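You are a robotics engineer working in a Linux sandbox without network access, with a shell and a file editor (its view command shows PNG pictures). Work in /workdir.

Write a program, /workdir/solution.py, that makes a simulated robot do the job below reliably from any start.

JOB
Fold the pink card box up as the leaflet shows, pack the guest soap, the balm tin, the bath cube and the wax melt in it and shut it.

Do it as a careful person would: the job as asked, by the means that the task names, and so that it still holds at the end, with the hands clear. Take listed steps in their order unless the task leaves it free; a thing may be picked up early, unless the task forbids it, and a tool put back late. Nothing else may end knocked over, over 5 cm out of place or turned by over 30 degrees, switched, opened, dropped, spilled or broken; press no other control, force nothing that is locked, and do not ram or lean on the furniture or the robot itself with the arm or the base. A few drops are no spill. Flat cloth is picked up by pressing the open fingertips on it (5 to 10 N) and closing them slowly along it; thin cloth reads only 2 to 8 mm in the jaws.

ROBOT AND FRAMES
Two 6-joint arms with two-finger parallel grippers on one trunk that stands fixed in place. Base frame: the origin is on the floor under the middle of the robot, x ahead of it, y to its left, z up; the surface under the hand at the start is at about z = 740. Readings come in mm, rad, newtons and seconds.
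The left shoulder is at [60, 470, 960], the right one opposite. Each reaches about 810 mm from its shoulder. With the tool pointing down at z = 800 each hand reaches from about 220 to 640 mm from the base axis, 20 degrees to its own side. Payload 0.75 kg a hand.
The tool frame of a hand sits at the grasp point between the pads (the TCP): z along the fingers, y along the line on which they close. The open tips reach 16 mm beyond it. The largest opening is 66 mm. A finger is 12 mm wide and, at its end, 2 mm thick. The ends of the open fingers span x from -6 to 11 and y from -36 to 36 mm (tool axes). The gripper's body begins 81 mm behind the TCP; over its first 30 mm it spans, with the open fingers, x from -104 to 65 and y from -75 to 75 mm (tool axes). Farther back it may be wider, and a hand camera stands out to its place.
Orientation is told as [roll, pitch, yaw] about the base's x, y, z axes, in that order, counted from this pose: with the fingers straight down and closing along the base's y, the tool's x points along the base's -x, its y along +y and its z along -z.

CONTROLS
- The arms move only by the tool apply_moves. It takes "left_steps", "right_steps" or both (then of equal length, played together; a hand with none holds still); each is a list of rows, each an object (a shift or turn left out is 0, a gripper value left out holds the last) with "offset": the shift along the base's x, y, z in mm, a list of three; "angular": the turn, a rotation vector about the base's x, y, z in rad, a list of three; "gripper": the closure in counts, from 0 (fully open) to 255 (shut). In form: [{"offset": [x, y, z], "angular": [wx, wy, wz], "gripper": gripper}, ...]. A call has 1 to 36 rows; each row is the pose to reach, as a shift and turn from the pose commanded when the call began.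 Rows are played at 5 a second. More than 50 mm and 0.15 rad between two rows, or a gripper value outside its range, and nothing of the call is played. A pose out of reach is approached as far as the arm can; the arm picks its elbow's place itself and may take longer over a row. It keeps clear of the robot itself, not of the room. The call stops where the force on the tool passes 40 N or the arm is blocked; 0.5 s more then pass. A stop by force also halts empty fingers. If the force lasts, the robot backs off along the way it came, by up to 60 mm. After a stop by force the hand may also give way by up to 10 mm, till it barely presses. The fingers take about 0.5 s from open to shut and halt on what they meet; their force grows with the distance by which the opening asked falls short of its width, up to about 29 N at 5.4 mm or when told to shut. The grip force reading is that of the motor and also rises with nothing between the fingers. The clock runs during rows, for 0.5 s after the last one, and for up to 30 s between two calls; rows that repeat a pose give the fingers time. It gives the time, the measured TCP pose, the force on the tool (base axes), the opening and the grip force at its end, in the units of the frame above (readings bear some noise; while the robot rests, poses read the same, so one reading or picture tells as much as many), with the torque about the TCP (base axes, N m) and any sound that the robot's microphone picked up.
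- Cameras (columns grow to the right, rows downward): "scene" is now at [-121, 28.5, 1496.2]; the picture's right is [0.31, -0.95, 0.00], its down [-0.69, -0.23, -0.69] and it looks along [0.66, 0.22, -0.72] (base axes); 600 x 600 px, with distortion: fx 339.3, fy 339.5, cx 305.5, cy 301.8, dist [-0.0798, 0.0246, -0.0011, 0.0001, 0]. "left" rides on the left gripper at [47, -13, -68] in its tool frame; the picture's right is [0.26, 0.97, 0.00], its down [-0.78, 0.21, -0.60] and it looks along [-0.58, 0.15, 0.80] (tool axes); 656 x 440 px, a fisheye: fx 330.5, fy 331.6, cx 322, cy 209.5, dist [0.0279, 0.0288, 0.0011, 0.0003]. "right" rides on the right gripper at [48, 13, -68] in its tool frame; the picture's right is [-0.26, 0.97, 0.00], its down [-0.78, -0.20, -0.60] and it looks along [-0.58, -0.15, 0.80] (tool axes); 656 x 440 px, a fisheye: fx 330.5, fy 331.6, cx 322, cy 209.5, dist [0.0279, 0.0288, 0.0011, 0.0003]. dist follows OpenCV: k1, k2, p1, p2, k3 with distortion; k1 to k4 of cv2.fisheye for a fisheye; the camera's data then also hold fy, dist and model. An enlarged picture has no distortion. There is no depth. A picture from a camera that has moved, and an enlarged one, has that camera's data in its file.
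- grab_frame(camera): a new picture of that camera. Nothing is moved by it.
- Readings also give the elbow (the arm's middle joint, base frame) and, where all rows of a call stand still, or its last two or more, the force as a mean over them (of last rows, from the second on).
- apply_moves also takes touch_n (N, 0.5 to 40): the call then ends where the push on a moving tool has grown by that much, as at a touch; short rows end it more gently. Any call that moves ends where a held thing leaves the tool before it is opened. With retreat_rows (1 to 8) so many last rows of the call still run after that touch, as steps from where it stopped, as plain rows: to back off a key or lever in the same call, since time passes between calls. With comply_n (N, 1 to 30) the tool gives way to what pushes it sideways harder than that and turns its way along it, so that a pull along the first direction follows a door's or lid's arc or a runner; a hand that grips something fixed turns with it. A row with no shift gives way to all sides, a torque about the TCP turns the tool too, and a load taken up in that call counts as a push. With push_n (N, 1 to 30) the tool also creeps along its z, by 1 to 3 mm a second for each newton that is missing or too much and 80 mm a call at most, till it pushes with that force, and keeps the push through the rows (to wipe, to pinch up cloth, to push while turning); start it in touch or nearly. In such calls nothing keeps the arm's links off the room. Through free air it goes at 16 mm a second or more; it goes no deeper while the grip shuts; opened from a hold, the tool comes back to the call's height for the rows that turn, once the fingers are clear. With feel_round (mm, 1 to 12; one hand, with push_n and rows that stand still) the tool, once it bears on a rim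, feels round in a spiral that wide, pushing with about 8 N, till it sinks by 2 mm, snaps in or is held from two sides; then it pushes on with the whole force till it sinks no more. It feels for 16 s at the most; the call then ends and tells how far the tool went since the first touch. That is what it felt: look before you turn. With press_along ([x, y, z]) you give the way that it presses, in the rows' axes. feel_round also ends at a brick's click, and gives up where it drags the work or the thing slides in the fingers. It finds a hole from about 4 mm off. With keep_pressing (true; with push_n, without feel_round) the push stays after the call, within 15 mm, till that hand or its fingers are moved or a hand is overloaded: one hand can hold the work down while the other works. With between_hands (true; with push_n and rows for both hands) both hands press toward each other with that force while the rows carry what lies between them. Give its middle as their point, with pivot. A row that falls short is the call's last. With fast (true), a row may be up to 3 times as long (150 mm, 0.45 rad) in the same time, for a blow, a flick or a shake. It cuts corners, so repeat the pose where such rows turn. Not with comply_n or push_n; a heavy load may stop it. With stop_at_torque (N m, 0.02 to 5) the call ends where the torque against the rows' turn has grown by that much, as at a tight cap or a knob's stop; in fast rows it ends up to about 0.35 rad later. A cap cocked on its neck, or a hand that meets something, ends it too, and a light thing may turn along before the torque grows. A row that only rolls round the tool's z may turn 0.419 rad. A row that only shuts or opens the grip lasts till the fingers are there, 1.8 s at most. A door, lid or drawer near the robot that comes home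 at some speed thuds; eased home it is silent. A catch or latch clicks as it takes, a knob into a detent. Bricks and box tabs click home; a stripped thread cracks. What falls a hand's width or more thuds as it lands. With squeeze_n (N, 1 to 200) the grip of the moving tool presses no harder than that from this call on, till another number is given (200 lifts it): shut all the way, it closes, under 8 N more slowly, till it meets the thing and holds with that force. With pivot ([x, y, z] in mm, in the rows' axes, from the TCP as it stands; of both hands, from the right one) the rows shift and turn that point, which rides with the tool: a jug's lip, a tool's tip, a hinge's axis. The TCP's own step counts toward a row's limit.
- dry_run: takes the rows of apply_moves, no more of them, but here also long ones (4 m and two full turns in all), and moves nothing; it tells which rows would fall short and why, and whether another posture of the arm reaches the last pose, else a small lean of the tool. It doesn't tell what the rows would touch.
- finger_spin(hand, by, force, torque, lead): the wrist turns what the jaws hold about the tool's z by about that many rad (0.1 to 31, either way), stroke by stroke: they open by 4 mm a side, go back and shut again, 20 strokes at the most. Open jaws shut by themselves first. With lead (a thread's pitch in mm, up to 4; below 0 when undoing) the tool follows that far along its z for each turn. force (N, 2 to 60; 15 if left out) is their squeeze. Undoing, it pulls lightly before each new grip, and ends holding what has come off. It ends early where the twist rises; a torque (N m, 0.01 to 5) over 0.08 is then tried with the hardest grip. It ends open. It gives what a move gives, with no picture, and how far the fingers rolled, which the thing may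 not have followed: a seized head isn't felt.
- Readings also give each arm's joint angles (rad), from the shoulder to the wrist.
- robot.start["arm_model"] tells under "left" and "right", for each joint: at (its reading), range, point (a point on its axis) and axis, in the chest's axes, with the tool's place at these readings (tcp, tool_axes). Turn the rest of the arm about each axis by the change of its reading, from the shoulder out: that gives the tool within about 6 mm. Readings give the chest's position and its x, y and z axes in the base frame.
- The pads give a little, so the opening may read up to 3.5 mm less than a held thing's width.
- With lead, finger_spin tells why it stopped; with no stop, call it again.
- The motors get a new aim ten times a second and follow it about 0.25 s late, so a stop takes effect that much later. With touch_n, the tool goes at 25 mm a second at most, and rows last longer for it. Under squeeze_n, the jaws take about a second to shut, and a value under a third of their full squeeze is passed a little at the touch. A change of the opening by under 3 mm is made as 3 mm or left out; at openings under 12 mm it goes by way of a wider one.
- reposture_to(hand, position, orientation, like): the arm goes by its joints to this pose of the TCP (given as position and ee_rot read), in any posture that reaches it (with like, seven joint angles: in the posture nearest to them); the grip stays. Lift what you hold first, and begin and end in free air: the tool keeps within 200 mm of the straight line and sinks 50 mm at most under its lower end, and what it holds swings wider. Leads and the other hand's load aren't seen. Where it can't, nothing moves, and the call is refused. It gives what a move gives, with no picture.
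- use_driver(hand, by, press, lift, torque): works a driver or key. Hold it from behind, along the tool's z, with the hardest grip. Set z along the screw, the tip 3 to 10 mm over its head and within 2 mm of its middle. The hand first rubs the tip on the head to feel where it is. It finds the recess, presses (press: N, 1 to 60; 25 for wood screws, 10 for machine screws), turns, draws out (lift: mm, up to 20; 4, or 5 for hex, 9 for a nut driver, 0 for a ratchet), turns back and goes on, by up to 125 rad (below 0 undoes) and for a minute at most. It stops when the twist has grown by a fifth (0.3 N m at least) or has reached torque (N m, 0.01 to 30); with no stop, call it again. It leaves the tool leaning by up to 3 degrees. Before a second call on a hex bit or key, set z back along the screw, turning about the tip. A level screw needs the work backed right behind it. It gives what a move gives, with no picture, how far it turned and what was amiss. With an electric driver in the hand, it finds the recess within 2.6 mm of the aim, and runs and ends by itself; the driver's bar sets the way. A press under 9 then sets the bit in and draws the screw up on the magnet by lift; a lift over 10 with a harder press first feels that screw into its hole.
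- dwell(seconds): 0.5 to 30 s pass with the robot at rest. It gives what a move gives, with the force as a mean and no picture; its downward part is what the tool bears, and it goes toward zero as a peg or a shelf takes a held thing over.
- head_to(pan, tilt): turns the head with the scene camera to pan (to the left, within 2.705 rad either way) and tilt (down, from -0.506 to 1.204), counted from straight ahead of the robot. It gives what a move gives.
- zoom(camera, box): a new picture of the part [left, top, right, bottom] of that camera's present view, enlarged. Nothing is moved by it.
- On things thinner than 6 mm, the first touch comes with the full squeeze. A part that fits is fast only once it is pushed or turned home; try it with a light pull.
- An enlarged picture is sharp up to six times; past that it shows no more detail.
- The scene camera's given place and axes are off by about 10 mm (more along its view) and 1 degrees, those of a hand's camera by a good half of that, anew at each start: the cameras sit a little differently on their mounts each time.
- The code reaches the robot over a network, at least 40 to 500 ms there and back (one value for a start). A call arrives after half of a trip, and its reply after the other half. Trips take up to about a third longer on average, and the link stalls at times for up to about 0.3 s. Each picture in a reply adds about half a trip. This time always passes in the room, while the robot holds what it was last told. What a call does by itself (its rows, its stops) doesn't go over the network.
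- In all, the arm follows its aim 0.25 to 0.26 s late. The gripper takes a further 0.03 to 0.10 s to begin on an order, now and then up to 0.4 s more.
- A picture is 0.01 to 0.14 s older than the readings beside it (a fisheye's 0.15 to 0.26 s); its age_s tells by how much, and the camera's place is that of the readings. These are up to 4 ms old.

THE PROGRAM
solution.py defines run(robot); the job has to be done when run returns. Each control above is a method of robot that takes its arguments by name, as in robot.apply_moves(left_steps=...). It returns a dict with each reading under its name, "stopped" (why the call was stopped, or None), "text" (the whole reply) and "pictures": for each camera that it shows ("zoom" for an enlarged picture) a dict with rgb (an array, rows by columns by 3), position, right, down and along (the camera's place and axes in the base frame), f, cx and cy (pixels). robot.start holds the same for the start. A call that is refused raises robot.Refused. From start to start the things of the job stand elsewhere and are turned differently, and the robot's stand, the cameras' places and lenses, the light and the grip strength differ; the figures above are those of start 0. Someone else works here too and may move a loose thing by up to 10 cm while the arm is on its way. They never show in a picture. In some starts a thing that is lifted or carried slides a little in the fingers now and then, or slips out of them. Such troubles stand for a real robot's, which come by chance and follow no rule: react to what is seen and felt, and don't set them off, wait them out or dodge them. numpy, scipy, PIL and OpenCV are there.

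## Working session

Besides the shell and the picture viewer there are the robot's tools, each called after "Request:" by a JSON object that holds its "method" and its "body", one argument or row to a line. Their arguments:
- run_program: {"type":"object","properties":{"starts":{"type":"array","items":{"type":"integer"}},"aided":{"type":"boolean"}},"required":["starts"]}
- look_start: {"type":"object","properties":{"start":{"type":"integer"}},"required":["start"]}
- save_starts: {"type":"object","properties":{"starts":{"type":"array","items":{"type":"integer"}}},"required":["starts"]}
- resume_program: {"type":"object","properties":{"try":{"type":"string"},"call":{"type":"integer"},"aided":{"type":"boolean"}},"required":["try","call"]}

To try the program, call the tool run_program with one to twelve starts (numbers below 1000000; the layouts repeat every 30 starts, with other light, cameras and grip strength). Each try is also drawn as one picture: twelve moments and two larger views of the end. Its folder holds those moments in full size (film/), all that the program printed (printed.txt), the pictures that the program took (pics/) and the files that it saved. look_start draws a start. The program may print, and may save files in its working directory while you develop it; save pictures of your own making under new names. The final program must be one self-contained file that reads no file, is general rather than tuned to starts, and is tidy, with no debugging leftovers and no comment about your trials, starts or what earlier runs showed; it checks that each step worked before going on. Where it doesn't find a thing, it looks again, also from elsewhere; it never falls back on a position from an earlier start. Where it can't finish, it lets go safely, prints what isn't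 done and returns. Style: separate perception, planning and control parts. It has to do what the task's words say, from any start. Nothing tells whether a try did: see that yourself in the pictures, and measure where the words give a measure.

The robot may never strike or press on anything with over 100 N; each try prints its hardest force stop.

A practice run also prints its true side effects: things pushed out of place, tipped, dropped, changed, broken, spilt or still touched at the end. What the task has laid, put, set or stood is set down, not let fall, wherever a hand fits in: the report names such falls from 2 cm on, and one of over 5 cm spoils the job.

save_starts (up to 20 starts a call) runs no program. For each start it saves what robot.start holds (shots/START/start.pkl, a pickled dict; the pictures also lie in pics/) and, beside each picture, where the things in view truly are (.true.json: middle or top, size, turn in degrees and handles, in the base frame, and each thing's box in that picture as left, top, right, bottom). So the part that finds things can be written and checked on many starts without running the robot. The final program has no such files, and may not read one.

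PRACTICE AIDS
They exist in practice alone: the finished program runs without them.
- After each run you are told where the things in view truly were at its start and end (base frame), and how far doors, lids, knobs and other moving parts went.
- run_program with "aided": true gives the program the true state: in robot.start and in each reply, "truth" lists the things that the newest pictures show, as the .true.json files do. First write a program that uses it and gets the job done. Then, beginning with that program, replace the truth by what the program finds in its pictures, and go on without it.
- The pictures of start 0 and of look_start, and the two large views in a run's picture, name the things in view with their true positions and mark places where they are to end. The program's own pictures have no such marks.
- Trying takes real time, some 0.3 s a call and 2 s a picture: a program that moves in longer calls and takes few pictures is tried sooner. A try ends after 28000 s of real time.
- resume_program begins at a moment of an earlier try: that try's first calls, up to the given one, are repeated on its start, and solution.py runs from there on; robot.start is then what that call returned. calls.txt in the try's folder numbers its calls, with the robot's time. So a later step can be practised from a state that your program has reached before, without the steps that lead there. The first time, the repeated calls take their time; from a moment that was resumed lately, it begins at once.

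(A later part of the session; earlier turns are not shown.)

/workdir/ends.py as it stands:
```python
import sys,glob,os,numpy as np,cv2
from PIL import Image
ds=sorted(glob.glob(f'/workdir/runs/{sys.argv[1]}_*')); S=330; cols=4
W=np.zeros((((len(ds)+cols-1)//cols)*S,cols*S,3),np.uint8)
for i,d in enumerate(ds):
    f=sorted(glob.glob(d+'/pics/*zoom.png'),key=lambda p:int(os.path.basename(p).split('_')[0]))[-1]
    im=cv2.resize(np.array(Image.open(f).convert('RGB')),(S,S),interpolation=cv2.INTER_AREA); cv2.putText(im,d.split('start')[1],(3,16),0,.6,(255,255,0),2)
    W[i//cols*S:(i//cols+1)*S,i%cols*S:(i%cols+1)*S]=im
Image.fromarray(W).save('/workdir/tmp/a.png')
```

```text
truly, parts that move: pink card box right side turns from 90 (shut) to 0 (open) degrees: -0 at the start, -0 to 160.7 on the way, 89.3 at the end; pink card box right front ear turns from 90 (shut) to 0 (open) degrees: -0 at the start, -77 to 147.1 on the way, 89.6 at the end; pink card box right back ear turns from 90 (shut) to 0 (open) degrees: 0 at the start, -77 to 162.7 on the way, 89.6 at the end; pink card box inner wall turns from 90 (shut) to 0 (open) degrees: -0 at the start, -0 to 110.6 on the way, 97.7 at the end; pink card box front wall turns from 90 (shut) to 0 (open) degrees: -0 at the start, -0 to 91.4 on the way, 89.6 at the end; pink card box back wall turns from 90 (shut) to 0 (open) degrees: -0 at the start, -2.6 to 87.5 on the way, 87.5 at the end; pink card box wall top turns from 90 (shut) to 0 (open) degrees: -0 at the start, -0.2 to 97.4 on the way, 82.8 at the end; pink card box right lid wing turns from 90 (shut) to 0 (open) degrees: 0 at the start, 0 to 167.8 on the way, 88.6 at the end

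start 183: the program ran to its end; ended at 779 s after 325 calls; force stops 0; side effects: none; picture: runs/115_start183/film.png
truly, at the start (base frame, mm): pink card box middle [418.0, -46.0, 741.0], turned 174.0 degrees; guest soap middle [341.0, 271.0, 757.0], turned -80.0 degrees; pink card box inside top [418.0, -48.0, 743.0], turned 174.0 degrees; balm tin middle [411.0, 257.0, 755.0], turned -84.0 degrees; bath cube middle [474.0, 294.0, 758.0], turned -91.0 degrees; wax melt middle [543.0, 281.0, 755.0], turned -78.0 degrees; treat tray middle [443.0, 266.0, 745.0], turned -84.0 degrees; pink card box inner wall middle [437.0, 118.0, 741.0], turned to -0.0 degrees (shut 90.0, open 0.0); pink card box right side middle [297.0, -32.0, 741.0], turned to 0.0 degrees (shut 90.0, open 0.0); pink card box right front ear middle [309.0, 74.0, 741.0], turned to -0.0 degrees (shut 90.0, open 0.0); pink card box wall top middle [433.0, 89.0, 741.0], turned to -0.0 degrees (shut 90.0, open 0.0); pink card box right back ear middle [285.0, -139.0, 741.0], turned to 0.0 degrees (shut 90.0, open 0.0); purple t-shirt middle [625.0, 494.0, 780.0], its own corners (two of the hem, then the upper outer ends) [[621.0, 414.0, 746.0], [602.0, 489.0, 745.0], [723.0, 510.0, 745.0], [552.0, 433.0, 747.0]], the middle of its top edge [677.0, 584.0, 745.0], 17% lying open; pink card box front wall middle [430.0, 61.0, 741.0], turned to -0.0 degrees (shut 90.0, open 0.0); returns basket middle [635.0, 485.0, 782.0], turned 0.0 degrees; pink card box back wall middle [406.0, -153.0, 741.0], turned to -0.0 degrees (shut 90.0, open 0.0)
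truly, at the end (base frame, mm): pink card box middle [407.0, 1.0, 741.0], turned 158.0 degrees; wax melt middle [381.0, 43.0, 752.0], turned -112.0 degrees; treat tray middle [442.0, 266.0, 745.0], turned -84.0 degrees; purple t-shirt middle [625.0, 494.0, 780.0], its own corners (two of the hem, then the upper outer ends) [[621.0, 414.0, 746.0], [602.0, 489.0, 745.0], [723.0, 510.0, 745.0], [552.0, 433.0, 747.0]], the middle of its top edge [677.0, 584.0, 745.0], 17% lying open; blue jeans middle [631.0, -565.0, 780.0], its own corners (two of the hem, then the upper outer ends) [[500.0, -588.0, 785.0], [606.0, -664.0, 769.0], [710.0, -664.0, 746.0], [657.0, -566.0, 750.0]], the middle of its top edge [715.0, -579.0, 745.0], 22% lying open; orders basket middle [635.0, -565.0, 782.0], turned 0.0 degrees; returns basket middle [635.0, 485.0, 782.0], turned 0.0 degrees; pink card box wall top middle [437.0, 74.0, 793.0], turned to 80.2 degrees (shut 90.0, open 0.0); pink card box back wall middle [376.0, -75.0, 767.0], turned to 87.5 degrees (shut 90.0, open 0.0); pink card box front wall middle [438.0, 77.0, 767.0], turned to 89.6 degrees (shut 90.0, open 0.0); pink card box inner wall middle [435.0, 71.0, 769.0], turned to 99.3 degrees (shut 90.0, open 0.0); pink card box lid flap middle [434.0, 66.0, 771.0], turned to 86.7 degrees (shut 90.0, open 0.0); pink card box right side middle [317.0, 38.0, 767.0], turned to 89.3 degrees (shut 90.0, open 0.0); pink card box right back ear middle [314.0, -45.0, 767.0], turned to 89.7 degrees (shut 90.0, open 0.0); pink card box right lid wing middle [320.0, 33.0, 773.0], turned to 87.9 degrees (shut 90.0, open 0.0)
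truly, parts that move: pink card box inner wall turns from 90 (shut) to 0 (open) degrees: -0 at the start, -0 to 110.8 on the way, 99.3 at the end; pink card box right side turns from 90 (shut) to 0 (open) degrees: 0 at the start, 0 to 161.4 on the way, 89.3 at the end; pink card box right front ear turns from 90 (shut) to 0 (open) degrees: -0 at the start, -78.9 to 150 on the way, 89.6 at the end; pink card box wall top turns from 90 (shut) to 0 (open) degrees: -0 at the start, -0.3 to 97.4 on the way, 80.2 at the end; pink card box right back ear turns from 90 (shut) to 0 (open) degrees: 0 at the start, -78.9 to 162.7 on the way, 89.7 at the end; pink card box front wall turns from 90 (shut) to 0 (open) degrees: -0 at the start, -0.1 to 92.4 on the way, 89.6 at the end; pink card box back wall turns from 90 (shut) to 0 (open) degrees: -0 at the start, -2.5 to 90.1 on the way, 87.5 at the end; pink card box lid flap turns from 90 (shut) to 0 (open) degrees: 0 at the start, 0 to 101.2 on the way, 86.7 at the end

start 186: the program ran to its end; ended at 794 s after 311 calls; force stops 0; side effects: none; picture: runs/115_start186/film.png
truly, at the start (base frame, mm): pink card box middle [420.0, -54.0, 741.0], turned 152.0 degrees; guest soap middle [350.0, 292.0, 757.0], turned -86.0 degrees; pink card box inside top [419.0, -55.0, 743.0], turned 152.0 degrees; balm tin middle [419.0, 271.0, 755.0], turned -90.0 degrees; bath cube middle [484.0, 301.0, 758.0], turned -97.0 degrees; wax melt middle [552.0, 282.0, 755.0], turned -84.0 degrees; treat tray middle [451.0, 277.0, 745.0], turned -90.0 degrees; pink card box right front ear middle [364.0, 99.0, 741.0], turned to -0.0 degrees (shut 90.0, open 0.0); pink card box inner wall middle [498.0,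 91.0, 741.0], turned to -0.0 degrees (shut 90.0, open 0.0); pink card box wall top middle [485.0, 66.0, 741.0], turned to -0.0 degrees (shut 90.0, open 0.0); pink card box right side middle [313.0, 5.0, 741.0], turned to 0.0 degrees (shut 90.0, open 0.0); pink card box right back ear middle [262.0, -89.0, 741.0], turned to 0.0 degrees (shut 90.0, open 0.0); pink card box front wall middle [471.0, 41.0, 741.0], turned to -0.0 degrees (shut 90.0, open 0.0); pink card box back wall middle [369.0, -148.0, 741.0], turned to -0.0 degrees (shut 90.0, open 0.0); pink card box right lid wing middle [221.0, -187.0, 741.0], turned to 0.0 degrees (shut 90.0, open 0.0); pink card box lid middle [321.0, -238.0, 741.0], turned to -0.0 degrees (shut 90.0, open 0.0)
truly, at the end (base frame, mm): pink card box middle [415.0, 3.0, 741.0], turned 157.0 degrees; wax melt middle [388.0, 47.0, 752.0], turned -114.0 degrees; treat tray middle [451.0, 277.0, 745.0], turned -90.0 degrees; purple t-shirt middle [625.0, 494.0, 780.0], its own corners (two of the hem, then the upper outer ends) [[621.0, 414.0, 746.0], [602.0, 489.0, 745.0], [723.0, 510.0, 745.0], [552.0, 433.0, 747.0]], the middle of its top edge [677.0, 584.0, 745.0], 17% lying open; blue jeans middle [631.0, -565.0, 780.0], its own corners (two of the hem, then the upper outer ends) [[500.0, -588.0, 785.0], [606.0, -664.0, 769.0], [710.0, -664.0, 746.0], [657.0, -566.0, 750.0]], the middle of its top edge [715.0, -579.0, 745.0], 22% lying open; returns basket middle [635.0, 485.0, 782.0], turned 0.0 degrees; orders basket middle [635.0, -565.0, 782.0], turned 0.0 degrees; pink card box wall top middle [446.0, 76.0, 793.0], turned to 81.9 degrees (shut 90.0, open 0.0); pink card box back wall middle [383.0, -73.0, 767.0], turned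 to 87.5 degrees (shut 90.0, open 0.0); pink card box front wall middle [448.0, 79.0, 767.0], turned to 89.5 degrees (shut 90.0, open 0.0); pink card box inner wall middle [445.0, 72.0, 768.0], turned to 97.4 degrees (shut 90.0, open 0.0); pink card box lid flap middle [443.0, 68.0, 771.0], turned to 86.9 degrees (shut 90.0, open 0.0); pink card box right side middle [326.0, 41.0, 767.0], turned to 89.3 degrees (shut 90.0, open 0.0); pink card box right lid wing middle [329.0, 36.0, 772.0], turned to 88.3 degrees (shut 90.0, open 0.0); pink card box right back ear middle [322.0, -42.0, 767.0], turned to 89.6 degrees (shut 90.0, open 0.0)
truly, parts that move: pink card box right front ear turns from 90 (shut) to 0 (open) degrees: -0 at the start, -78.8 to 150.6 on the way, 89.6 at the end; pink card box inner wall turns from 90 (shut) to 0 (open) degrees: -0 at the start, -0 to 111.6 on the way, 97.4 at the end; pink card box wall top turns from 90 (shut) to 0 (open) degrees: -0 at the start, -0.1 to 98.1 on the way, 81.9 at the end; pink card box right side turns from 90 (shut) to 0 (open) degrees: 0 at the start, 0 to 161.4 on the way, 89.3 at the end; pink card box right back ear turns from 90 (shut) to 0 (open) degrees: 0 at the start, -78.9 to 162.1 on the way, 89.6 at the end; pink card box front wall turns from 90 (shut) to 0 (open) degrees: -0 at the start, -0 to 91.7 on the way, 89.5 at the end; pink card box back wall turns from 90 (shut) to 0 (open) degrees: -0 at the start, -2.5 to 87.5 on the way, 87.5 at the end; pink card box right lid wing turns from 90 (shut) to 0 (open) degrees: 0 at the start, 0 to 169.1 on the way, 88.3 at the end

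start 189: the program ran to its end; ended at 732 s after 311 calls; force stops 0; side effects: none; picture: runs/115_start189/film.png
truly, at the start (base frame, mm): pink card box middle [462.0, -11.0, 741.0], turned -174.0 degrees; guest soap middle [384.0, 289.0, 757.0], turned -83.0 degrees; pink card box inside top [462.0, -13.0, 743.0], turned -174.0 degrees; balm tin middle [453.0, 271.0, 755.0], turned -87.0 degrees; bath cube middle [517.0, 305.0, 758.0], turned -94.0 degrees; wax melt middle [586.0, 289.0, 755.0], turned -81.0 degrees; pink card box right side middle [340.0, -23.0, 741.0], turned to 0.0 degrees (shut 90.0, open 0.0); pink card box right front ear middle [330.0, 84.0, 741.0], turned to -0.0 degrees (shut 90.0, open 0.0); pink card box right back ear middle [352.0, -130.0, 741.0], turned to 0.0 degrees (shut 90.0, open 0.0); treat tray middle [485.0, 279.0, 745.0], turned -87.0 degrees; pink card box front wall middle [451.0, 96.0, 741.0], turned to -0.0 degrees (shut 90.0, open 0.0); pink card box back wall middle [473.0, -118.0, 741.0], turned to -0.0 degrees (shut 90.0, open 0.0); pink card box wall top middle [448.0, 125.0, 741.0], turned to -0.0 degrees (shut 90.0, open 0.0); pink card box inner wall middle [445.0, 153.0, 741.0], turned to -0.0 degrees (shut 90.0, open 0.0); pink card box right lid wing middle [373.0, -234.0, 741.0], turned to 0.0 degrees (shut 90.0, open 0.0); purple t-shirt middle [675.0, 494.0, 780.0], its own corners (two of the hem, then the upper outer ends) [[671.0, 414.0, 746.0], [652.0, 489.0, 745.0], [773.0, 510.0, 745.0], [602.0, 433.0, 747.0]], the middle of its top edge [727.0, 584.0, 745.0], 17% lying open
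truly, at the end (base frame, mm): pink card box middle [406.0, 1.0, 741.0], turned 156.0 degrees; wax melt middle [380.0, 42.0, 752.0], turned -115.0 degrees; treat tray middle [485.0, 279.0, 745.0], turned -87.0 degrees; purple t-shirt middle [675.0, 494.0, 780.0], its own corners (two of the hem, then the upper outer ends) [[671.0, 414.0, 746.0], [652.0, 489.0, 745.0], [773.0, 510.0, 745.0], [602.0, 433.0, 747.0]], the middle of its top edge [727.0, 584.0, 745.0], 17% lying open; pink card box wall top middle [438.0, 72.0, 793.0], turned to 80.0 degrees (shut 90.0, open 0.0); blue jeans middle [681.0, -565.0, 780.0], its own corners (two of the hem, then the upper outer ends) [[550.0, -588.0, 785.0], [656.0, -664.0, 769.0], [760.0, -664.0, 746.0], [707.0, -566.0, 750.0]], the middle of its top edge [765.0, -579.0, 745.0], 22% lying open; returns basket middle [685.0, 485.0, 782.0], turned 0.0 degrees; orders basket middle [685.0, -565.0, 782.0], turned 0.0 degrees; pink card box front wall middle [439.0, 76.0, 767.0], turned to 89.5 degrees (shut 90.0, open 0.0); pink card box back wall middle [373.0, -75.0, 767.0], turned to 87.5 degrees (shut 90.0, open 0.0); pink card box inner wall middle [436.0, 69.0, 769.0], turned to 99.0 degrees (shut 90.0, open 0.0); pink card box lid flap middle [434.0, 65.0, 771.0], turned to 87.0 degrees (shut 90.0, open 0.0); pink card box right side middle [317.0, 40.0, 767.0], turned to 89.3 degrees (shut 90.0, open 0.0); pink card box right lid wing middle [320.0, 34.0, 773.0], turned to 87.9 degrees (shut 90.0, open 0.0); pink card box right back ear middle [312.0, -44.0, 767.0], turned to 89.7 degrees (shut 90.0, open 0.0)
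truly, parts that move: pink card box right side turns from 90 (shut) to 0 (open) degrees: 0 at the start, 0 to 161 on the way, 89.3 at the end; pink card box right front ear turns from 90 (shut) to 0 (open) degrees: -0 at the start, -78.1 to 150.6 on the way, 89.6 at the end; pink card box right back ear turns from 90 (shut) to 0 (open) degrees: 0 at the start, -78.1 to 162.1 on the way, 89.7 at the end; pink card box front wall turns from 90 (shut) to 0 (open) degrees: -0 at the start, -0 to 91.7 on the way, 89.5 at the end; pink card box back wall turns from 90 (shut) to 0 (open) degrees: -0 at the start, -3.2 to 87.5 on the way, 87.5 at the end; pink card box wall top turns from 90 (shut) to 0 (open) degrees: -0 at the start, -0.1 to 96.6 on the way, 80 at the end; pink card box inner wall turns from 90 (shut) to 0 (open) degrees: -0 at the start, -0 to 111.4 on the way, 99 at the end; pink card box right lid wing turns from 90 (shut) to 0 (open) degrees: 0 at the start, 0 to 168.7 on the way, 87.9 at the end

start 192: the program ran to its end; ended at 743 s after 322 calls; force stops 0; side effects: none; picture: runs/115_start192/film.png
truly, at the start (base frame, mm): pink card box middle [406.0, -98.0, 741.0], turned 161.0 degrees; guest soap middle [349.0, 233.0, 757.0], turned -88.0 degrees; pink card box inside top [405.0, -100.0, 743.0], turned 161.0 degrees; balm tin middle [416.0, 209.0, 755.0], turned -92.0 degrees; bath cube middle [483.0, 236.0, 758.0], turned -99.0 degrees; wax melt middle [550.0, 214.0, 755.0], turned -86.0 degrees; pink card box right side middle [291.0, -57.0, 741.0], turned to 0.0 degrees (shut 90.0, open 0.0); pink card box right back ear middle [256.0, -158.0, 741.0], turned to 0.0 degrees (shut 90.0, open 0.0); pink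 card box back wall middle [370.0, -199.0, 741.0], turned to -0.0 degrees (shut 90.0, open 0.0); pink card box right front ear middle [327.0, 44.0, 741.0], turned to -0.0 degrees (shut 90.0, open 0.0); pink card box front wall middle [442.0, 3.0, 741.0], turned to -0.0 degrees (shut 90.0, open 0.0); pink card box wall top middle [451.0, 31.0, 741.0], turned to -0.0 degrees (shut 90.0, open 0.0); pink card box left side middle [521.0, -138.0, 741.0], turned to 0.0 degrees (shut 90.0, open 0.0); pink card box inner wall middle [461.0, 57.0, 741.0], turned to -0.0 degrees (shut 90.0, open 0.0); pink card box right lid wing middle [230.0, -261.0, 741.0], turned to 0.0 degrees (shut 90.0, open 0.0); pink card box lid middle [337.0, -295.0, 741.0], turned to -0.0 degrees (shut 90.0, open 0.0)
truly, at the end (base frame, mm): pink card box middle [409.0, -6.0, 741.0], turned 157.0 degrees; wax melt middle [384.0, 36.0, 752.0], turned -112.0 degrees; treat tray middle [448.0, 215.0, 745.0], turned -92.0 degrees; purple t-shirt middle [625.0, 444.0, 780.0], its own corners (two of the hem, then the upper outer ends) [[621.0, 364.0, 746.0], [602.0, 439.0, 745.0], [723.0, 460.0, 745.0], [552.0, 383.0, 747.0]], the middle of its top edge [677.0, 534.0, 745.0], 17% lying open; returns basket middle [635.0, 435.0, 782.0], turned 0.0 degrees; blue jeans middle [631.0, -615.0, 780.0], its own corners (two of the hem, then the upper outer ends) [[500.0, -638.0, 785.0], [606.0, -714.0, 769.0], [710.0, -714.0, 746.0], [657.0, -616.0, 750.0]], the middle of its top edge [715.0, -629.0, 745.0], 22% lying open; orders basket middle [635.0, -615.0, 782.0], turned 0.0 degrees; pink card box back wall middle [378.0, -81.0, 767.0], turned to 90.0 degrees (shut 90.0, open 0.0); pink card box wall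 top middle [440.0, 67.0, 793.0], turned to 80.4 degrees (shut 90.0, open 0.0); pink card box front wall middle [441.0, 70.0, 767.0], turned to 89.5 degrees (shut 90.0, open 0.0); pink card box inner wall middle [438.0, 63.0, 769.0], turned to 98.7 degrees (shut 90.0, open 0.0); pink card box lid flap middle [437.0, 60.0, 771.0], turned to 89.9 degrees (shut 90.0, open 0.0); pink card box right back ear middle [316.0, -52.0, 767.0], turned to 89.6 degrees (shut 90.0, open 0.0); pink card box right side middle [320.0, 32.0, 767.0], turned to 89.2 degrees (shut 90.0, open 0.0); pink card box right lid wing middle [323.0, 28.0, 772.0], turned to 87.8 degrees (shut 90.0, open 0.0)
truly, parts that move: pink card box right side turns from 90 (shut) to 0 (open) degrees: 0 at the start, 0 to 161.1 on the way, 89.2 at the end; pink card box right back ear turns from 90 (shut) to 0 (open) degrees: 0 at the start, -78.1 to 162.3 on the way, 89.6 at the end; pink card box back wall turns from 90 (shut) to 0 (open) degrees: -0 at the start, -2.5 to 90.3 on the way, 90 at the end; pink card box right front ear turns from 90 (shut) to 0 (open) degrees: -0 at the start, -78.1 to 146.7 on the way, 89.6 at the end; pink card box front wall turns from 90 (shut) to 0 (open) degrees: -0 at the start, -0 to 91.9 on the way, 89.5 at the end; pink card box wall top turns from 90 (shut) to 0 (open) degrees: -0 at the start, -0.2 to 97.3 on the way, 80.4 at the end; pink card box left side turns from 90 (shut) to 0 (open) degrees: 0 at the start, 0 to 160.4 on the way, 89 at the end; pink card box inner wall turns from 90 (shut) to 0 (open) degrees: -0 at the start, -0 to 110.7 on the way, 98.7 at the end

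start 196: the program ran to its end; ended at 771 s after 321 calls; force stops 0; side effects: none; picture: runs/115_start196/film.png
truly, at the start (base frame, mm): pink card box middle [434.0, -85.0, 741.0], turned 167.0 degrees; guest soap middle [338.0, 232.0, 757.0], turned -85.0 degrees; pink card box inside top [434.0, -87.0, 743.0], turned 167.0 degrees; balm tin middle [406.0, 212.0, 755.0], turned -89.0 degrees; bath cube middle [472.0, 243.0, 758.0], turned -96.0 degrees; wax melt middle [540.0, 225.0, 755.0], turned -83.0 degrees; treat tray middle [438.0, 219.0, 745.0], turned -89.0 degrees; pink card box right side middle [315.0, -59.0, 741.0], turned to 0.0 degrees (shut 90.0, open 0.0); pink card box right back ear middle [292.0, -163.0, 741.0], turned to 0.0 degrees (shut 90.0, open 0.0); pink card box right front ear middle [338.0, 46.0, 741.0], turned to -0.0 degrees (shut 90.0, open 0.0); pink card box back wall middle [411.0, -190.0, 741.0], turned to -0.0 degrees (shut 90.0, open 0.0); pink card box front wall middle [457.0, 20.0, 741.0], turned to -0.0 degrees (shut 90.0, open 0.0); purple t-shirt middle [625.0, 444.0, 780.0], its own corners (two of the hem, then the upper outer ends) [[621.0, 364.0, 746.0], [602.0, 439.0, 745.0], [723.0, 460.0, 745.0], [552.0, 383.0, 747.0]], the middle of its top edge [677.0, 534.0, 745.0], 17% lying open; pink card box wall top middle [464.0, 48.0, 741.0], turned to -0.0 degrees (shut 90.0, open 0.0); pink card box right lid wing middle [279.0, -268.0, 741.0], turned to 0.0 degrees (shut 90.0, open 0.0); returns basket middle [635.0, 435.0, 782.0], turned 0.0 degrees
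truly, at the end (base frame, mm): pink card box middle [418.0, -4.0, 741.0], turned 157.0 degrees; wax melt middle [393.0, 39.0, 752.0], turned -113.0 degrees; treat tray middle [437.0, 222.0, 745.0], turned -90.0 degrees; purple t-shirt middle [625.0, 444.0, 780.0], its own corners (two of the hem, then the upper outer ends) [[621.0, 364.0, 746.0], [602.0, 439.0, 745.0], [723.0, 460.0, 745.0], [552.0, 383.0, 747.0]], the middle of its top edge [677.0, 534.0, 745.0], 17% lying open; returns basket middle [635.0, 435.0, 782.0], turned 0.0 degrees; blue jeans middle [631.0, -615.0, 780.0], its own corners (two of the hem, then the upper outer ends) [[500.0, -638.0, 785.0], [606.0, -714.0, 769.0], [710.0, -714.0, 746.0], [657.0, -616.0, 750.0]], the middle of its top edge [715.0, -629.0, 745.0], 22% lying open; orders basket middle [635.0, -615.0, 782.0], turned 0.0 degrees; pink card box back wall middle [385.0, -80.0, 767.0], turned to 87.5 degrees (shut 90.0, open 0.0); pink card box wall top middle [449.0, 68.0, 793.0], turned to 84.5 degrees (shut 90.0, open 0.0); pink card box front wall middle [450.0, 71.0, 767.0], turned to 89.5 degrees (shut 90.0, open 0.0); pink card box inner wall middle [448.0, 65.0, 768.0], turned to 96.0 degrees (shut 90.0, open 0.0); pink card box lid flap middle [446.0, 60.0, 770.0], turned to 85.6 degrees (shut 90.0, open 0.0); pink card box right back ear middle [324.0, -49.0, 767.0], turned to 89.6 degrees (shut 90.0, open 0.0); pink card box right side middle [329.0, 34.0, 767.0], turned to 89.3 degrees (shut 90.0, open 0.0); pink card box right lid wing middle [332.0, 29.0, 772.0], turned to 88.9 degrees (shut 90.0, open 0.0)
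truly, parts that move: pink card box right side turns from 90 (shut) to 0 (open) degrees: 0 at the start, 0 to 161.2 on the way, 89.3 at the end; pink card box right back ear turns from 90 (shut) to 0 (open) degrees: 0 at the start, -78.7 to 162 on the way, 89.6 at the end; pink card box right front ear turns from 90 (shut) to 0 (open) degrees: -0 at the start, -78.8 to 148.6 on the way, 89.6 at the end; pink card box back wall turns from 90 (shut) to 0 (open) degrees: -0 at the start, -2.9 to 87.5 on the way, 87.5 at the end; pink card box front wall turns from 90 (shut) to 0 (open) degrees: -0 at the start, -0.1 to 91.5 on the way, 89.5 at the end; pink card box wall top turns from 90 (shut) to 0 (open) degrees: -0 at the start, -0.1 to 98.4 on the way, 84.5 at the end; pink card box right lid wing turns from 90 (shut) to 0 (open) degrees: 0 at the start, 0 to 172 on the way, 88.9 at the end; pink card box lid flap turns from 90 (shut) to 0 (open) degrees: 0 at the start, 0 to 99.4 on the way, 85.6 at the end

start 197: the program ran to its end; ended at 740 s after 311 calls; force stops 0; side effects: none; picture: runs/115_start197/film.png
truly, at the start (base frame, mm): pink card box middle [472.0, -157.0, 741.0], turned -177.0 degrees; guest soap middle [338.0, 247.0, 757.0], turned -83.0 degrees; pink card box inside top [472.0, -159.0, 743.0], turned -177.0 degrees; balm tin middle [407.0, 228.0, 755.0], turned -87.0 degrees; bath cube middle [472.0, 262.0, 758.0], turned -94.0 degrees; wax melt middle [540.0, 245.0, 755.0], turned -81.0 degrees; pink card box right side middle [350.0, -164.0, 741.0], turned to 0.0 degrees (shut 90.0, open 0.0); pink card box right front ear middle [345.0, -57.0, 741.0], turned to -0.0 degrees (shut 90.0, open 0.0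); pink card box right back ear middle [357.0, -271.0, 741.0], turned to 0.0 degrees (shut 90.0, open 0.0); pink card box front wall middle [466.0, -50.0, 741.0], turned to -0.0 degrees (shut 90.0, open 0.0); pink card box wall top middle [465.0, -21.0, 741.0], turned to -0.0 degrees (shut 90.0, open 0.0); pink card box inner wall middle [463.0, 7.0, 741.0], turned to -0.0 degrees (shut 90.0, open 0.0); pink card box back wall middle [478.0, -264.0, 741.0], turned to -0.0 degrees (shut 90.0, open 0.0); treat tray middle [439.0, 236.0, 745.0], turned -87.0 degrees; pink card box right lid wing middle [373.0, -376.0, 741.0], turned to 0.0 degrees (shut 90.0, open 0.0); pink card box left side middle [594.0, -151.0, 741.0], turned to 0.0 degrees (shut 90.0, open 0.0)
truly, at the end (base frame, mm): pink card box middle [403.0, 4.0, 741.0], turned 158.0 degrees; wax melt middle [377.0, 46.0, 752.0], turned -113.0 degrees; treat tray middle [435.0, 247.0, 745.0], turned -91.0 degrees; purple t-shirt middle [625.0, 444.0, 780.0], its own corners (two of the hem, then the upper outer ends) [[621.0, 364.0, 746.0], [602.0, 439.0, 745.0], [723.0, 460.0, 745.0], [552.0, 383.0, 747.0]], the middle of its top edge [677.0, 534.0, 745.0], 17% lying open; returns basket middle [635.0, 435.0, 782.0], turned 0.0 degrees; blue jeans middle [631.0, -615.0, 780.0], its own corners (two of the hem, then the upper outer ends) [[500.0, -638.0, 785.0], [606.0, -714.0, 769.0], [710.0, -714.0, 746.0], [657.0, -616.0, 750.0]], the middle of its top edge [715.0, -629.0, 745.0], 22% lying open; orders basket middle [635.0, -615.0, 782.0], turned 0.0 degrees; pink card box wall top middle [433.0, 77.0, 793.0], turned to 81.9 degrees (shut 90.0, open 0.0); pink card box back wall middle [371.0, -72.0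, 767.0], turned to 87.5 degrees (shut 90.0, open 0.0); pink card box front wall middle [434.0, 80.0, 767.0], turned to 89.5 degrees (shut 90.0, open 0.0); pink card box inner wall middle [431.0, 73.0, 768.0], turned to 97.2 degrees (shut 90.0, open 0.0); pink card box lid flap middle [430.0, 69.0, 771.0], turned to 87.0 degrees (shut 90.0, open 0.0); pink card box right side middle [313.0, 41.0, 767.0], turned to 89.3 degrees (shut 90.0, open 0.0); pink card box right lid wing middle [316.0, 36.0, 772.0], turned to 87.9 degrees (shut 90.0, open 0.0); pink card box right back ear middle [310.0, -42.0, 767.0], turned to 89.6 degrees (shut 90.0, open 0.0)
truly, parts that move: pink card box right side turns from 90 (shut) to 0 (open) degrees: 0 at the start, 0 to 161.3 on the way, 89.3 at the end; pink card box right front ear turns from 90 (shut) to 0 (open) degrees: -0 at the start, -78.9 to 150 on the way, 89.6 at the end; pink card box right back ear turns from 90 (shut) to 0 (open) degrees: 0 at the start, -78.9 to 162.4 on the way, 89.6 at the end; pink card box front wall turns from 90 (shut) to 0 (open) degrees: -0 at the start, -0.1 to 92.3 on the way, 89.5 at the end; pink card box wall top turns from 90 (shut) to 0 (open) degrees: -0 at the start, -0.2 to 97.5 on the way, 81.9 at the end; pink card box inner wall turns from 90 (shut) to 0 (open) degrees: -0 at the start, -0 to 111.9 on the way, 97.2 at the end; pink card box back wall turns from 90 (shut) to 0 (open) degrees: -0 at the start, -2.6 to 87.5 on the way, 87.5 at the end; pink card box right lid wing turns from 90 (shut) to 0 (open) degrees: 0 at the start, 0 to 168.7 on the way, 87.9 at the end

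start 203: the program ran to its end; ended at 743 s after 309 calls; force stops 0; side effects: none; picture: runs/115_start203/film.png
truly, at the start (base frame, mm): pink card box middle [446.0, 29.0, 741.0], turned -178.0 degrees; guest soap middle [512.0, 289.0, 757.0], turned 85.0 degrees; pink card box inside top [446.0, 28.0, 743.0], turned -178.0 degrees; balm tin middle [449.0, 322.0, 755.0], turned 81.0 degrees; bath cube middle [379.0, 303.0, 758.0], turned 74.0 degrees; wax melt middle [315.0, 333.0, 755.0], turned 87.0 degrees; pink card box right side middle [324.0, 25.0, 741.0], turned to 0.0 degrees (shut 90.0, open 0.0); pink card box right front ear middle [320.0, 133.0, 741.0], turned to -0.0 degrees (shut 90.0, open 0.0); pink card box right back ear middle [328.0, -82.0, 741.0], turned to 0.0 degrees (shut 90.0, open 0.0); pink card box front wall middle [442.0, 137.0, 741.0], turned to -0.0 degrees (shut 90.0, open 0.0); pink card box wall top middle [441.0, 165.0, 741.0], turned to -0.0 degrees (shut 90.0, open 0.0); pink card box back wall middle [450.0, -78.0, 741.0], turned to -0.0 degrees (shut 90.0, open 0.0); pink card box inner wall middle [440.0, 194.0, 741.0], turned to -0.0 degrees (shut 90.0, open 0.0); pink card box right lid wing middle [342.0, -187.0, 741.0], turned to 0.0 degrees (shut 90.0, open 0.0); treat tray middle [416.0, 321.0, 745.0], turned 81.0 degrees; pink card box lid middle [453.0, -180.0, 741.0], turned to 0.0 degrees (shut 90.0, open 0.0)
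truly, at the end (base frame, mm): pink card box middle [406.0, 6.0, 741.0], turned 158.0 degrees; wax melt middle [382.0, 52.0, 752.0], turned 67.0 degrees; treat tray middle [416.0, 321.0, 745.0], turned 81.0 degrees; blue jeans middle [631.0, -515.0, 780.0], its own corners (two of the hem, then the upper outer ends) [[500.0, -538.0, 785.0], [606.0, -614.0, 769.0], [710.0, -614.0, 746.0], [657.0, -516.0, 750.0]], the middle of its top edge [715.0, -529.0, 745.0], 22% lying open; orders basket middle [635.0, -515.0, 782.0], turned 0.0 degrees; purple t-shirt middle [625.0, 544.0, 780.0], its own corners (two of the hem, then the upper outer ends) [[621.0, 464.0, 746.0], [602.0, 539.0, 745.0], [723.0, 560.0, 745.0], [552.0, 483.0, 747.0]], the middle of its top edge [677.0, 634.0, 745.0], 17% lying open; returns basket middle [635.0, 535.0, 782.0], turned 0.0 degrees; pink card box wall top middle [436.0, 78.0, 793.0], turned to 80.4 degrees (shut 90.0, open 0.0); pink card box back wall middle [375.0, -71.0, 767.0], turned to 87.5 degrees (shut 90.0, open 0.0); pink card box front wall middle [437.0, 81.0, 767.0], turned to 89.5 degrees (shut 90.0, open 0.0); pink card box inner wall middle [434.0, 75.0, 769.0], turned to 98.7 degrees (shut 90.0, open 0.0); pink card box lid flap middle [433.0, 71.0, 771.0], turned to 87.0 degrees (shut 90.0, open 0.0); pink card box right side middle [316.0, 42.0, 767.0], turned to 89.3 degrees (shut 90.0, open 0.0); pink card box right lid wing middle [319.0, 37.0, 772.0], turned to 87.9 degrees (shut 90.0, open 0.0); pink card box right back ear middle [313.0, -41.0, 767.0], turned to 89.7 degrees (shut 90.0, open 0.0)
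truly, parts that move: pink card box right side turns from 90 (shut) to 0 (open) degrees: 0 at the start, 0 to 161 on the way, 89.3 at the end; pink card box right front ear turns from 90 (shut) to 0 (open) degrees: -0 at the start, -78.1 to 149.1 on the way, 89.6 at the end; pink card box right back ear turns from 90 (shut) to 0 (open) degrees: 0 at the start, -78.1 to 162.1 on the way, 89.7 at the end; pink card box front wall turns from 90 (shut) to 0 (open) degrees: -0 at the start, -0 to 91.9 on the way, 89.5 at the end; pink card box wall top turns from 90 (shut) to 0 (open) degrees: -0 at the start, -0.1 to 96.6 on the way, 80.4 at the end; pink card box back wall turns from 90 (shut) to 0 (open) degrees: -0 at the start, -3 to 90.5 on the way, 87.5 at the end; pink card box inner wall turns from 90 (shut) to 0 (open) degrees: -0 at the start, -0 to 110.5 on the way, 98.7 at the end; pink card box right lid wing turns from 90 (shut) to 0 (open) degrees: 0 at the start, 0 to 169.2 on the way, 87.9 at the end

start 205: the program ran to its end; ended at 766 s after 318 calls; force stops 0; side effects: none; picture: runs/115_start205/film.png
truly, at the start (base frame, mm): pink card box middle [461.0, -90.0, 741.0], turned 173.0 degrees; guest soap middle [411.0, 254.0, 757.0], turned -92.0 degrees; pink card box inside top [461.0, -91.0, 743.0], turned 173.0 degrees; balm tin middle [477.0, 225.0, 755.0], turned -96.0 degrees; bath cube middle [545.0, 249.0, 758.0], turned -103.0 degrees; wax melt middle [611.0, 222.0, 755.0], turned -90.0 degrees; pink card box right side middle [340.0, -74.0, 741.0], turned to 0.0 degrees (shut 90.0, open 0.0); pink card box right front ear middle [354.0, 32.0, 741.0], turned to -0.0 degrees (shut 90.0, open 0.0);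 pink card box right back ear middle [327.0, -180.0, 741.0], turned to 0.0 degrees (shut 90.0, open 0.0); pink card box front wall middle [475.0, 17.0, 741.0], turned to -0.0 degrees (shut 90.0, open 0.0); pink card box wall top middle [478.0, 45.0, 741.0], turned to -0.0 degrees (shut 90.0, open 0.0); pink card box back wall middle [448.0, -196.0, 741.0], turned to -0.0 degrees (shut 90.0, open 0.0); pink card box inner wall middle [482.0, 74.0, 741.0], turned to -0.0 degrees (shut 90.0, open 0.0); treat tray middle [509.0, 228.0, 745.0], turned -96.0 degrees; pink card box right lid wing middle [323.0, -286.0, 741.0], turned to 0.0 degrees (shut 90.0, open 0.0); pink card box left side middle [582.0, -105.0, 741.0], turned to 0.0 degrees (shut 90.0, open 0.0)
truly, at the end (base frame, mm): pink card box middle [407.0, -1.0, 741.0], turned 157.0 degrees; wax melt middle [382.0, 41.0, 752.0], turned -115.0 degrees; treat tray middle [509.0, 228.0, 745.0], turned -96.0 degrees; purple t-shirt middle [625.0, 444.0, 780.0], its own corners (two of the hem, then the upper outer ends) [[621.0, 364.0, 746.0], [602.0, 439.0, 745.0], [723.0, 460.0, 745.0], [552.0, 383.0, 747.0]], the middle of its top edge [677.0, 534.0, 745.0], 17% lying open; returns basket middle [635.0, 435.0, 782.0], turned 0.0 degrees; blue jeans middle [631.0, -615.0, 780.0], its own corners (two of the hem, then the upper outer ends) [[500.0, -638.0, 785.0], [606.0, -714.0, 769.0], [710.0, -714.0, 746.0], [657.0, -616.0, 750.0]], the middle of its top edge [715.0, -629.0, 745.0], 22% lying open; orders basket middle [635.0, -615.0, 782.0], turned 0.0 degrees; pink card box back wall middle [375.0, -77.0, 767.0], turned to 87.5 degrees (shut 90.0, open 0.0); pink card box wall top middle [438.0, 72.0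, 793.0], turned to 81.9 degrees (shut 90.0, open 0.0); pink card box front wall middle [439.0, 75.0, 767.0], turned to 89.5 degrees (shut 90.0, open 0.0); pink card box inner wall middle [436.0, 68.0, 768.0], turned to 97.2 degrees (shut 90.0, open 0.0); pink card box lid flap middle [435.0, 64.0, 770.0], turned to 86.9 degrees (shut 90.0, open 0.0); pink card box right back ear middle [314.0, -47.0, 767.0], turned to 89.6 degrees (shut 90.0, open 0.0); pink card box right side middle [318.0, 37.0, 767.0], turned to 89.3 degrees (shut 90.0, open 0.0); pink card box right lid wing middle [320.0, 32.0, 772.0], turned to 87.9 degrees (shut 90.0, open 0.0)
truly, parts that move: pink card box right side turns from 90 (shut) to 0 (open) degrees: 0 at the start, 0 to 160.6 on the way, 89.3 at the end; pink card box right front ear turns from 90 (shut) to 0 (open) degrees: -0 at the start, -76 to 146.7 on the way, 89.6 at the end; pink card box right back ear turns from 90 (shut) to 0 (open) degrees: 0 at the start, -76 to 162.7 on the way, 89.6 at the end; pink card box front wall turns from 90 (shut) to 0 (open) degrees: -0 at the start, -0.2 to 92.2 on the way, 89.5 at the end; pink card box wall top turns from 90 (shut) to 0 (open) degrees: -0 at the start, -0.1 to 97.2 on the way, 81.9 at the end; pink card box back wall turns from 90 (shut) to 0 (open) degrees: -0 at the start, -2.6 to 87.5 on the way, 87.5 at the end; pink card box inner wall turns from 90 (shut) to 0 (open) degrees: -0 at the start, -0 to 111.1 on the way, 97.2 at the end; pink card box right lid wing turns from 90 (shut) to 0 (open) degrees: 0 at the start, 0 to 166.6 on the way, 87.9 at the end

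start 209: the program ran to its end; ended at 839 s after 316 calls; force stops 0; side effects: none; picture: runs/115_start209/film.png
truly, at the start (base frame, mm): pink card box middle [415.0, -64.0, 741.0], turned 158.0 degrees; guest soap middle [350.0, 246.0, 757.0], turned -86.0 degrees; pink card box inside top [415.0, -65.0, 743.0], turned 158.0 degrees; balm tin middle [418.0, 224.0, 755.0], turned -90.0 degrees; bath cube middle [484.0, 254.0, 758.0], turned -97.0 degrees; wax melt middle [552.0, 234.0, 755.0], turned -84.0 degrees; pink card box right side middle [302.0, -18.0, 741.0], turned to 0.0 degrees (shut 90.0, open 0.0); pink card box back wall middle [375.0, -163.0, 741.0], turned to -0.0 degrees (shut 90.0, open 0.0); pink card box right back ear middle [262.0, -117.0, 741.0], turned to 0.0 degrees (shut 90.0, open 0.0); treat tray middle [450.0, 230.0, 745.0], turned -90.0 degrees; pink card box front wall middle [455.0, 36.0, 741.0], turned to -0.0 degrees (shut 90.0, open 0.0); pink card box right front ear middle [342.0, 82.0, 741.0], turned to -0.0 degrees (shut 90.0, open 0.0); pink card box lid middle [337.0, -258.0, 741.0], turned to -0.0 degrees (shut 90.0, open 0.0); pink card box right lid wing middle [232.0, -219.0, 741.0], turned to 0.0 degrees (shut 90.0, open 0.0); pink card box left side middle [529.0, -109.0, 741.0], turned to 0.0 degrees (shut 90.0, open 0.0); pink card box wall top middle [466.0, 63.0, 741.0], turned to -0.0 degrees (shut 90.0, open 0.0)
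truly, at the end (base frame, mm): pink card box middle [410.0, 3.0, 741.0], turned 156.0 degrees; wax melt middle [383.0, 49.0, 752.0], turned -119.0 degrees; treat tray middle [449.0, 233.0, 745.0], turned -91.0 degrees; purple t-shirt middle [625.0, 444.0, 780.0], its own corners (two of the hem, then the upper outer ends) [[621.0, 364.0, 746.0], [602.0, 439.0, 745.0], [723.0, 460.0, 745.0], [552.0, 383.0, 747.0]], the middle of its top edge [677.0, 534.0, 745.0], 17% lying open; returns basket middle [635.0, 435.0, 782.0], turned 0.0 degrees; blue jeans middle [631.0, -615.0, 780.0], its own corners (two of the hem, then the upper outer ends) [[500.0, -638.0, 785.0], [606.0, -714.0, 769.0], [710.0, -714.0, 746.0], [657.0, -616.0, 750.0]], the middle of its top edge [715.0, -629.0, 745.0], 22% lying open; orders basket middle [635.0, -615.0, 782.0], turned 0.0 degrees; pink card box wall top middle [442.0, 75.0, 793.0], turned to 81.2 degrees (shut 90.0, open 0.0); pink card box back wall middle [376.0, -72.0, 767.0], turned to 87.5 degrees (shut 90.0, open 0.0); pink card box front wall middle [443.0, 78.0, 767.0], turned to 89.5 degrees (shut 90.0, open 0.0); pink card box inner wall middle [440.0, 72.0, 768.0], turned to 98.0 degrees (shut 90.0, open 0.0); pink card box lid flap middle [438.0, 68.0, 771.0], turned to 86.9 degrees (shut 90.0, open 0.0); pink card box right side middle [321.0, 43.0, 767.0], turned to 89.3 degrees (shut 90.0, open 0.0); pink card box right lid wing middle [324.0, 37.0, 772.0], turned to 89.1 degrees (shut 90.0, open 0.0); pink card box right back ear middle [316.0, -40.0, 767.0], turned to 89.7 degrees (shut 90.0, open 0.0)
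truly, parts that move: pink card box right side turns from 90 (shut) to 0 (open) degrees: 0 at the start, 0 to 161.2 on the way, 89.3 at the end; pink card box back wall turns from 90 (shut) to 0 (open) degrees: -0 at the start, -2.6 to 90 on the way, 87.5 at the end; pink card box right back ear turns from 90 (shut) to 0 (open) degrees: 0 at the start, -78.7 to 161.9 on the way, 89.7 at the end; pink card box front wall turns from 90 (shut) to 0 (open) degrees: -0 at the start, -0.1 to 92.2 on the way, 89.5 at the end; pink card box right front ear turns from 90 (shut) to 0 (open) degrees: -0 at the start, -78.8 to 146.9 on the way, 89.6 at the end; pink card box lid turns from 90 (shut) to 0 (open) degrees: -0 at the start, -0.1 to 92.7 on the way, 92.7 at the end; pink card box right lid wing turns from 90 (shut) to 0 (open) degrees: 0 at the start, 0 to 170.2 on the way, 89.1 at the end; pink card box left side turns from 90 (shut) to 0 (open) degrees: 0 at the start, 0 to 160.5 on the way, 89 at the end
```

```bash
cd /workdir && cp old/final_115.py solution.py; for d in runs/115_*; do echo $d $(grep '^==' $d/log.txt | tail -1) $(awk '/^==/{s=$2} /!!|text:/{printf "[%s:%s] ", s, substr($0,3,70)}' $d/log.txt | grep -v '^$' | sed 's/\[[0-9]*:text: heard[^]]*\]//g'); done; python3 ends.py 115
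```

```text
runs/115_start181 == 22 call 309 t 774.7
runs/115_start182 == 22 call 301 t 833.1
runs/115_start183 == 22 call 325 t 778.3 [6:text: stopped in row 30 (left hand): the torque grew by the amount ask] [6:!! SETBACK stopped in row 30 (left hand): the torque grew by the amoun]
runs/115_start186 == 22 call 311 t 792.5
runs/115_start187 == 22 call 323 t 829.9 [9:text: stopped in row 6 (left hand): the force on the tool passed its l] [9:!! SETBACK stopped in row 6 (left hand): the force on the tool passed ]
runs/115_start189 == 22 call 311 t 731.3
runs/115_start192 == 22 call 322 t 741.5
runs/115_start196 == 22 call 321 t 769.5
runs/115_start197 == 22 call 311 t 739.1
runs/115_start203 == 22 call 309 t 742.4
runs/115_start205 == 22 call 318 t 764.4
runs/115_start209 == 22 call 316 t 837.5
```

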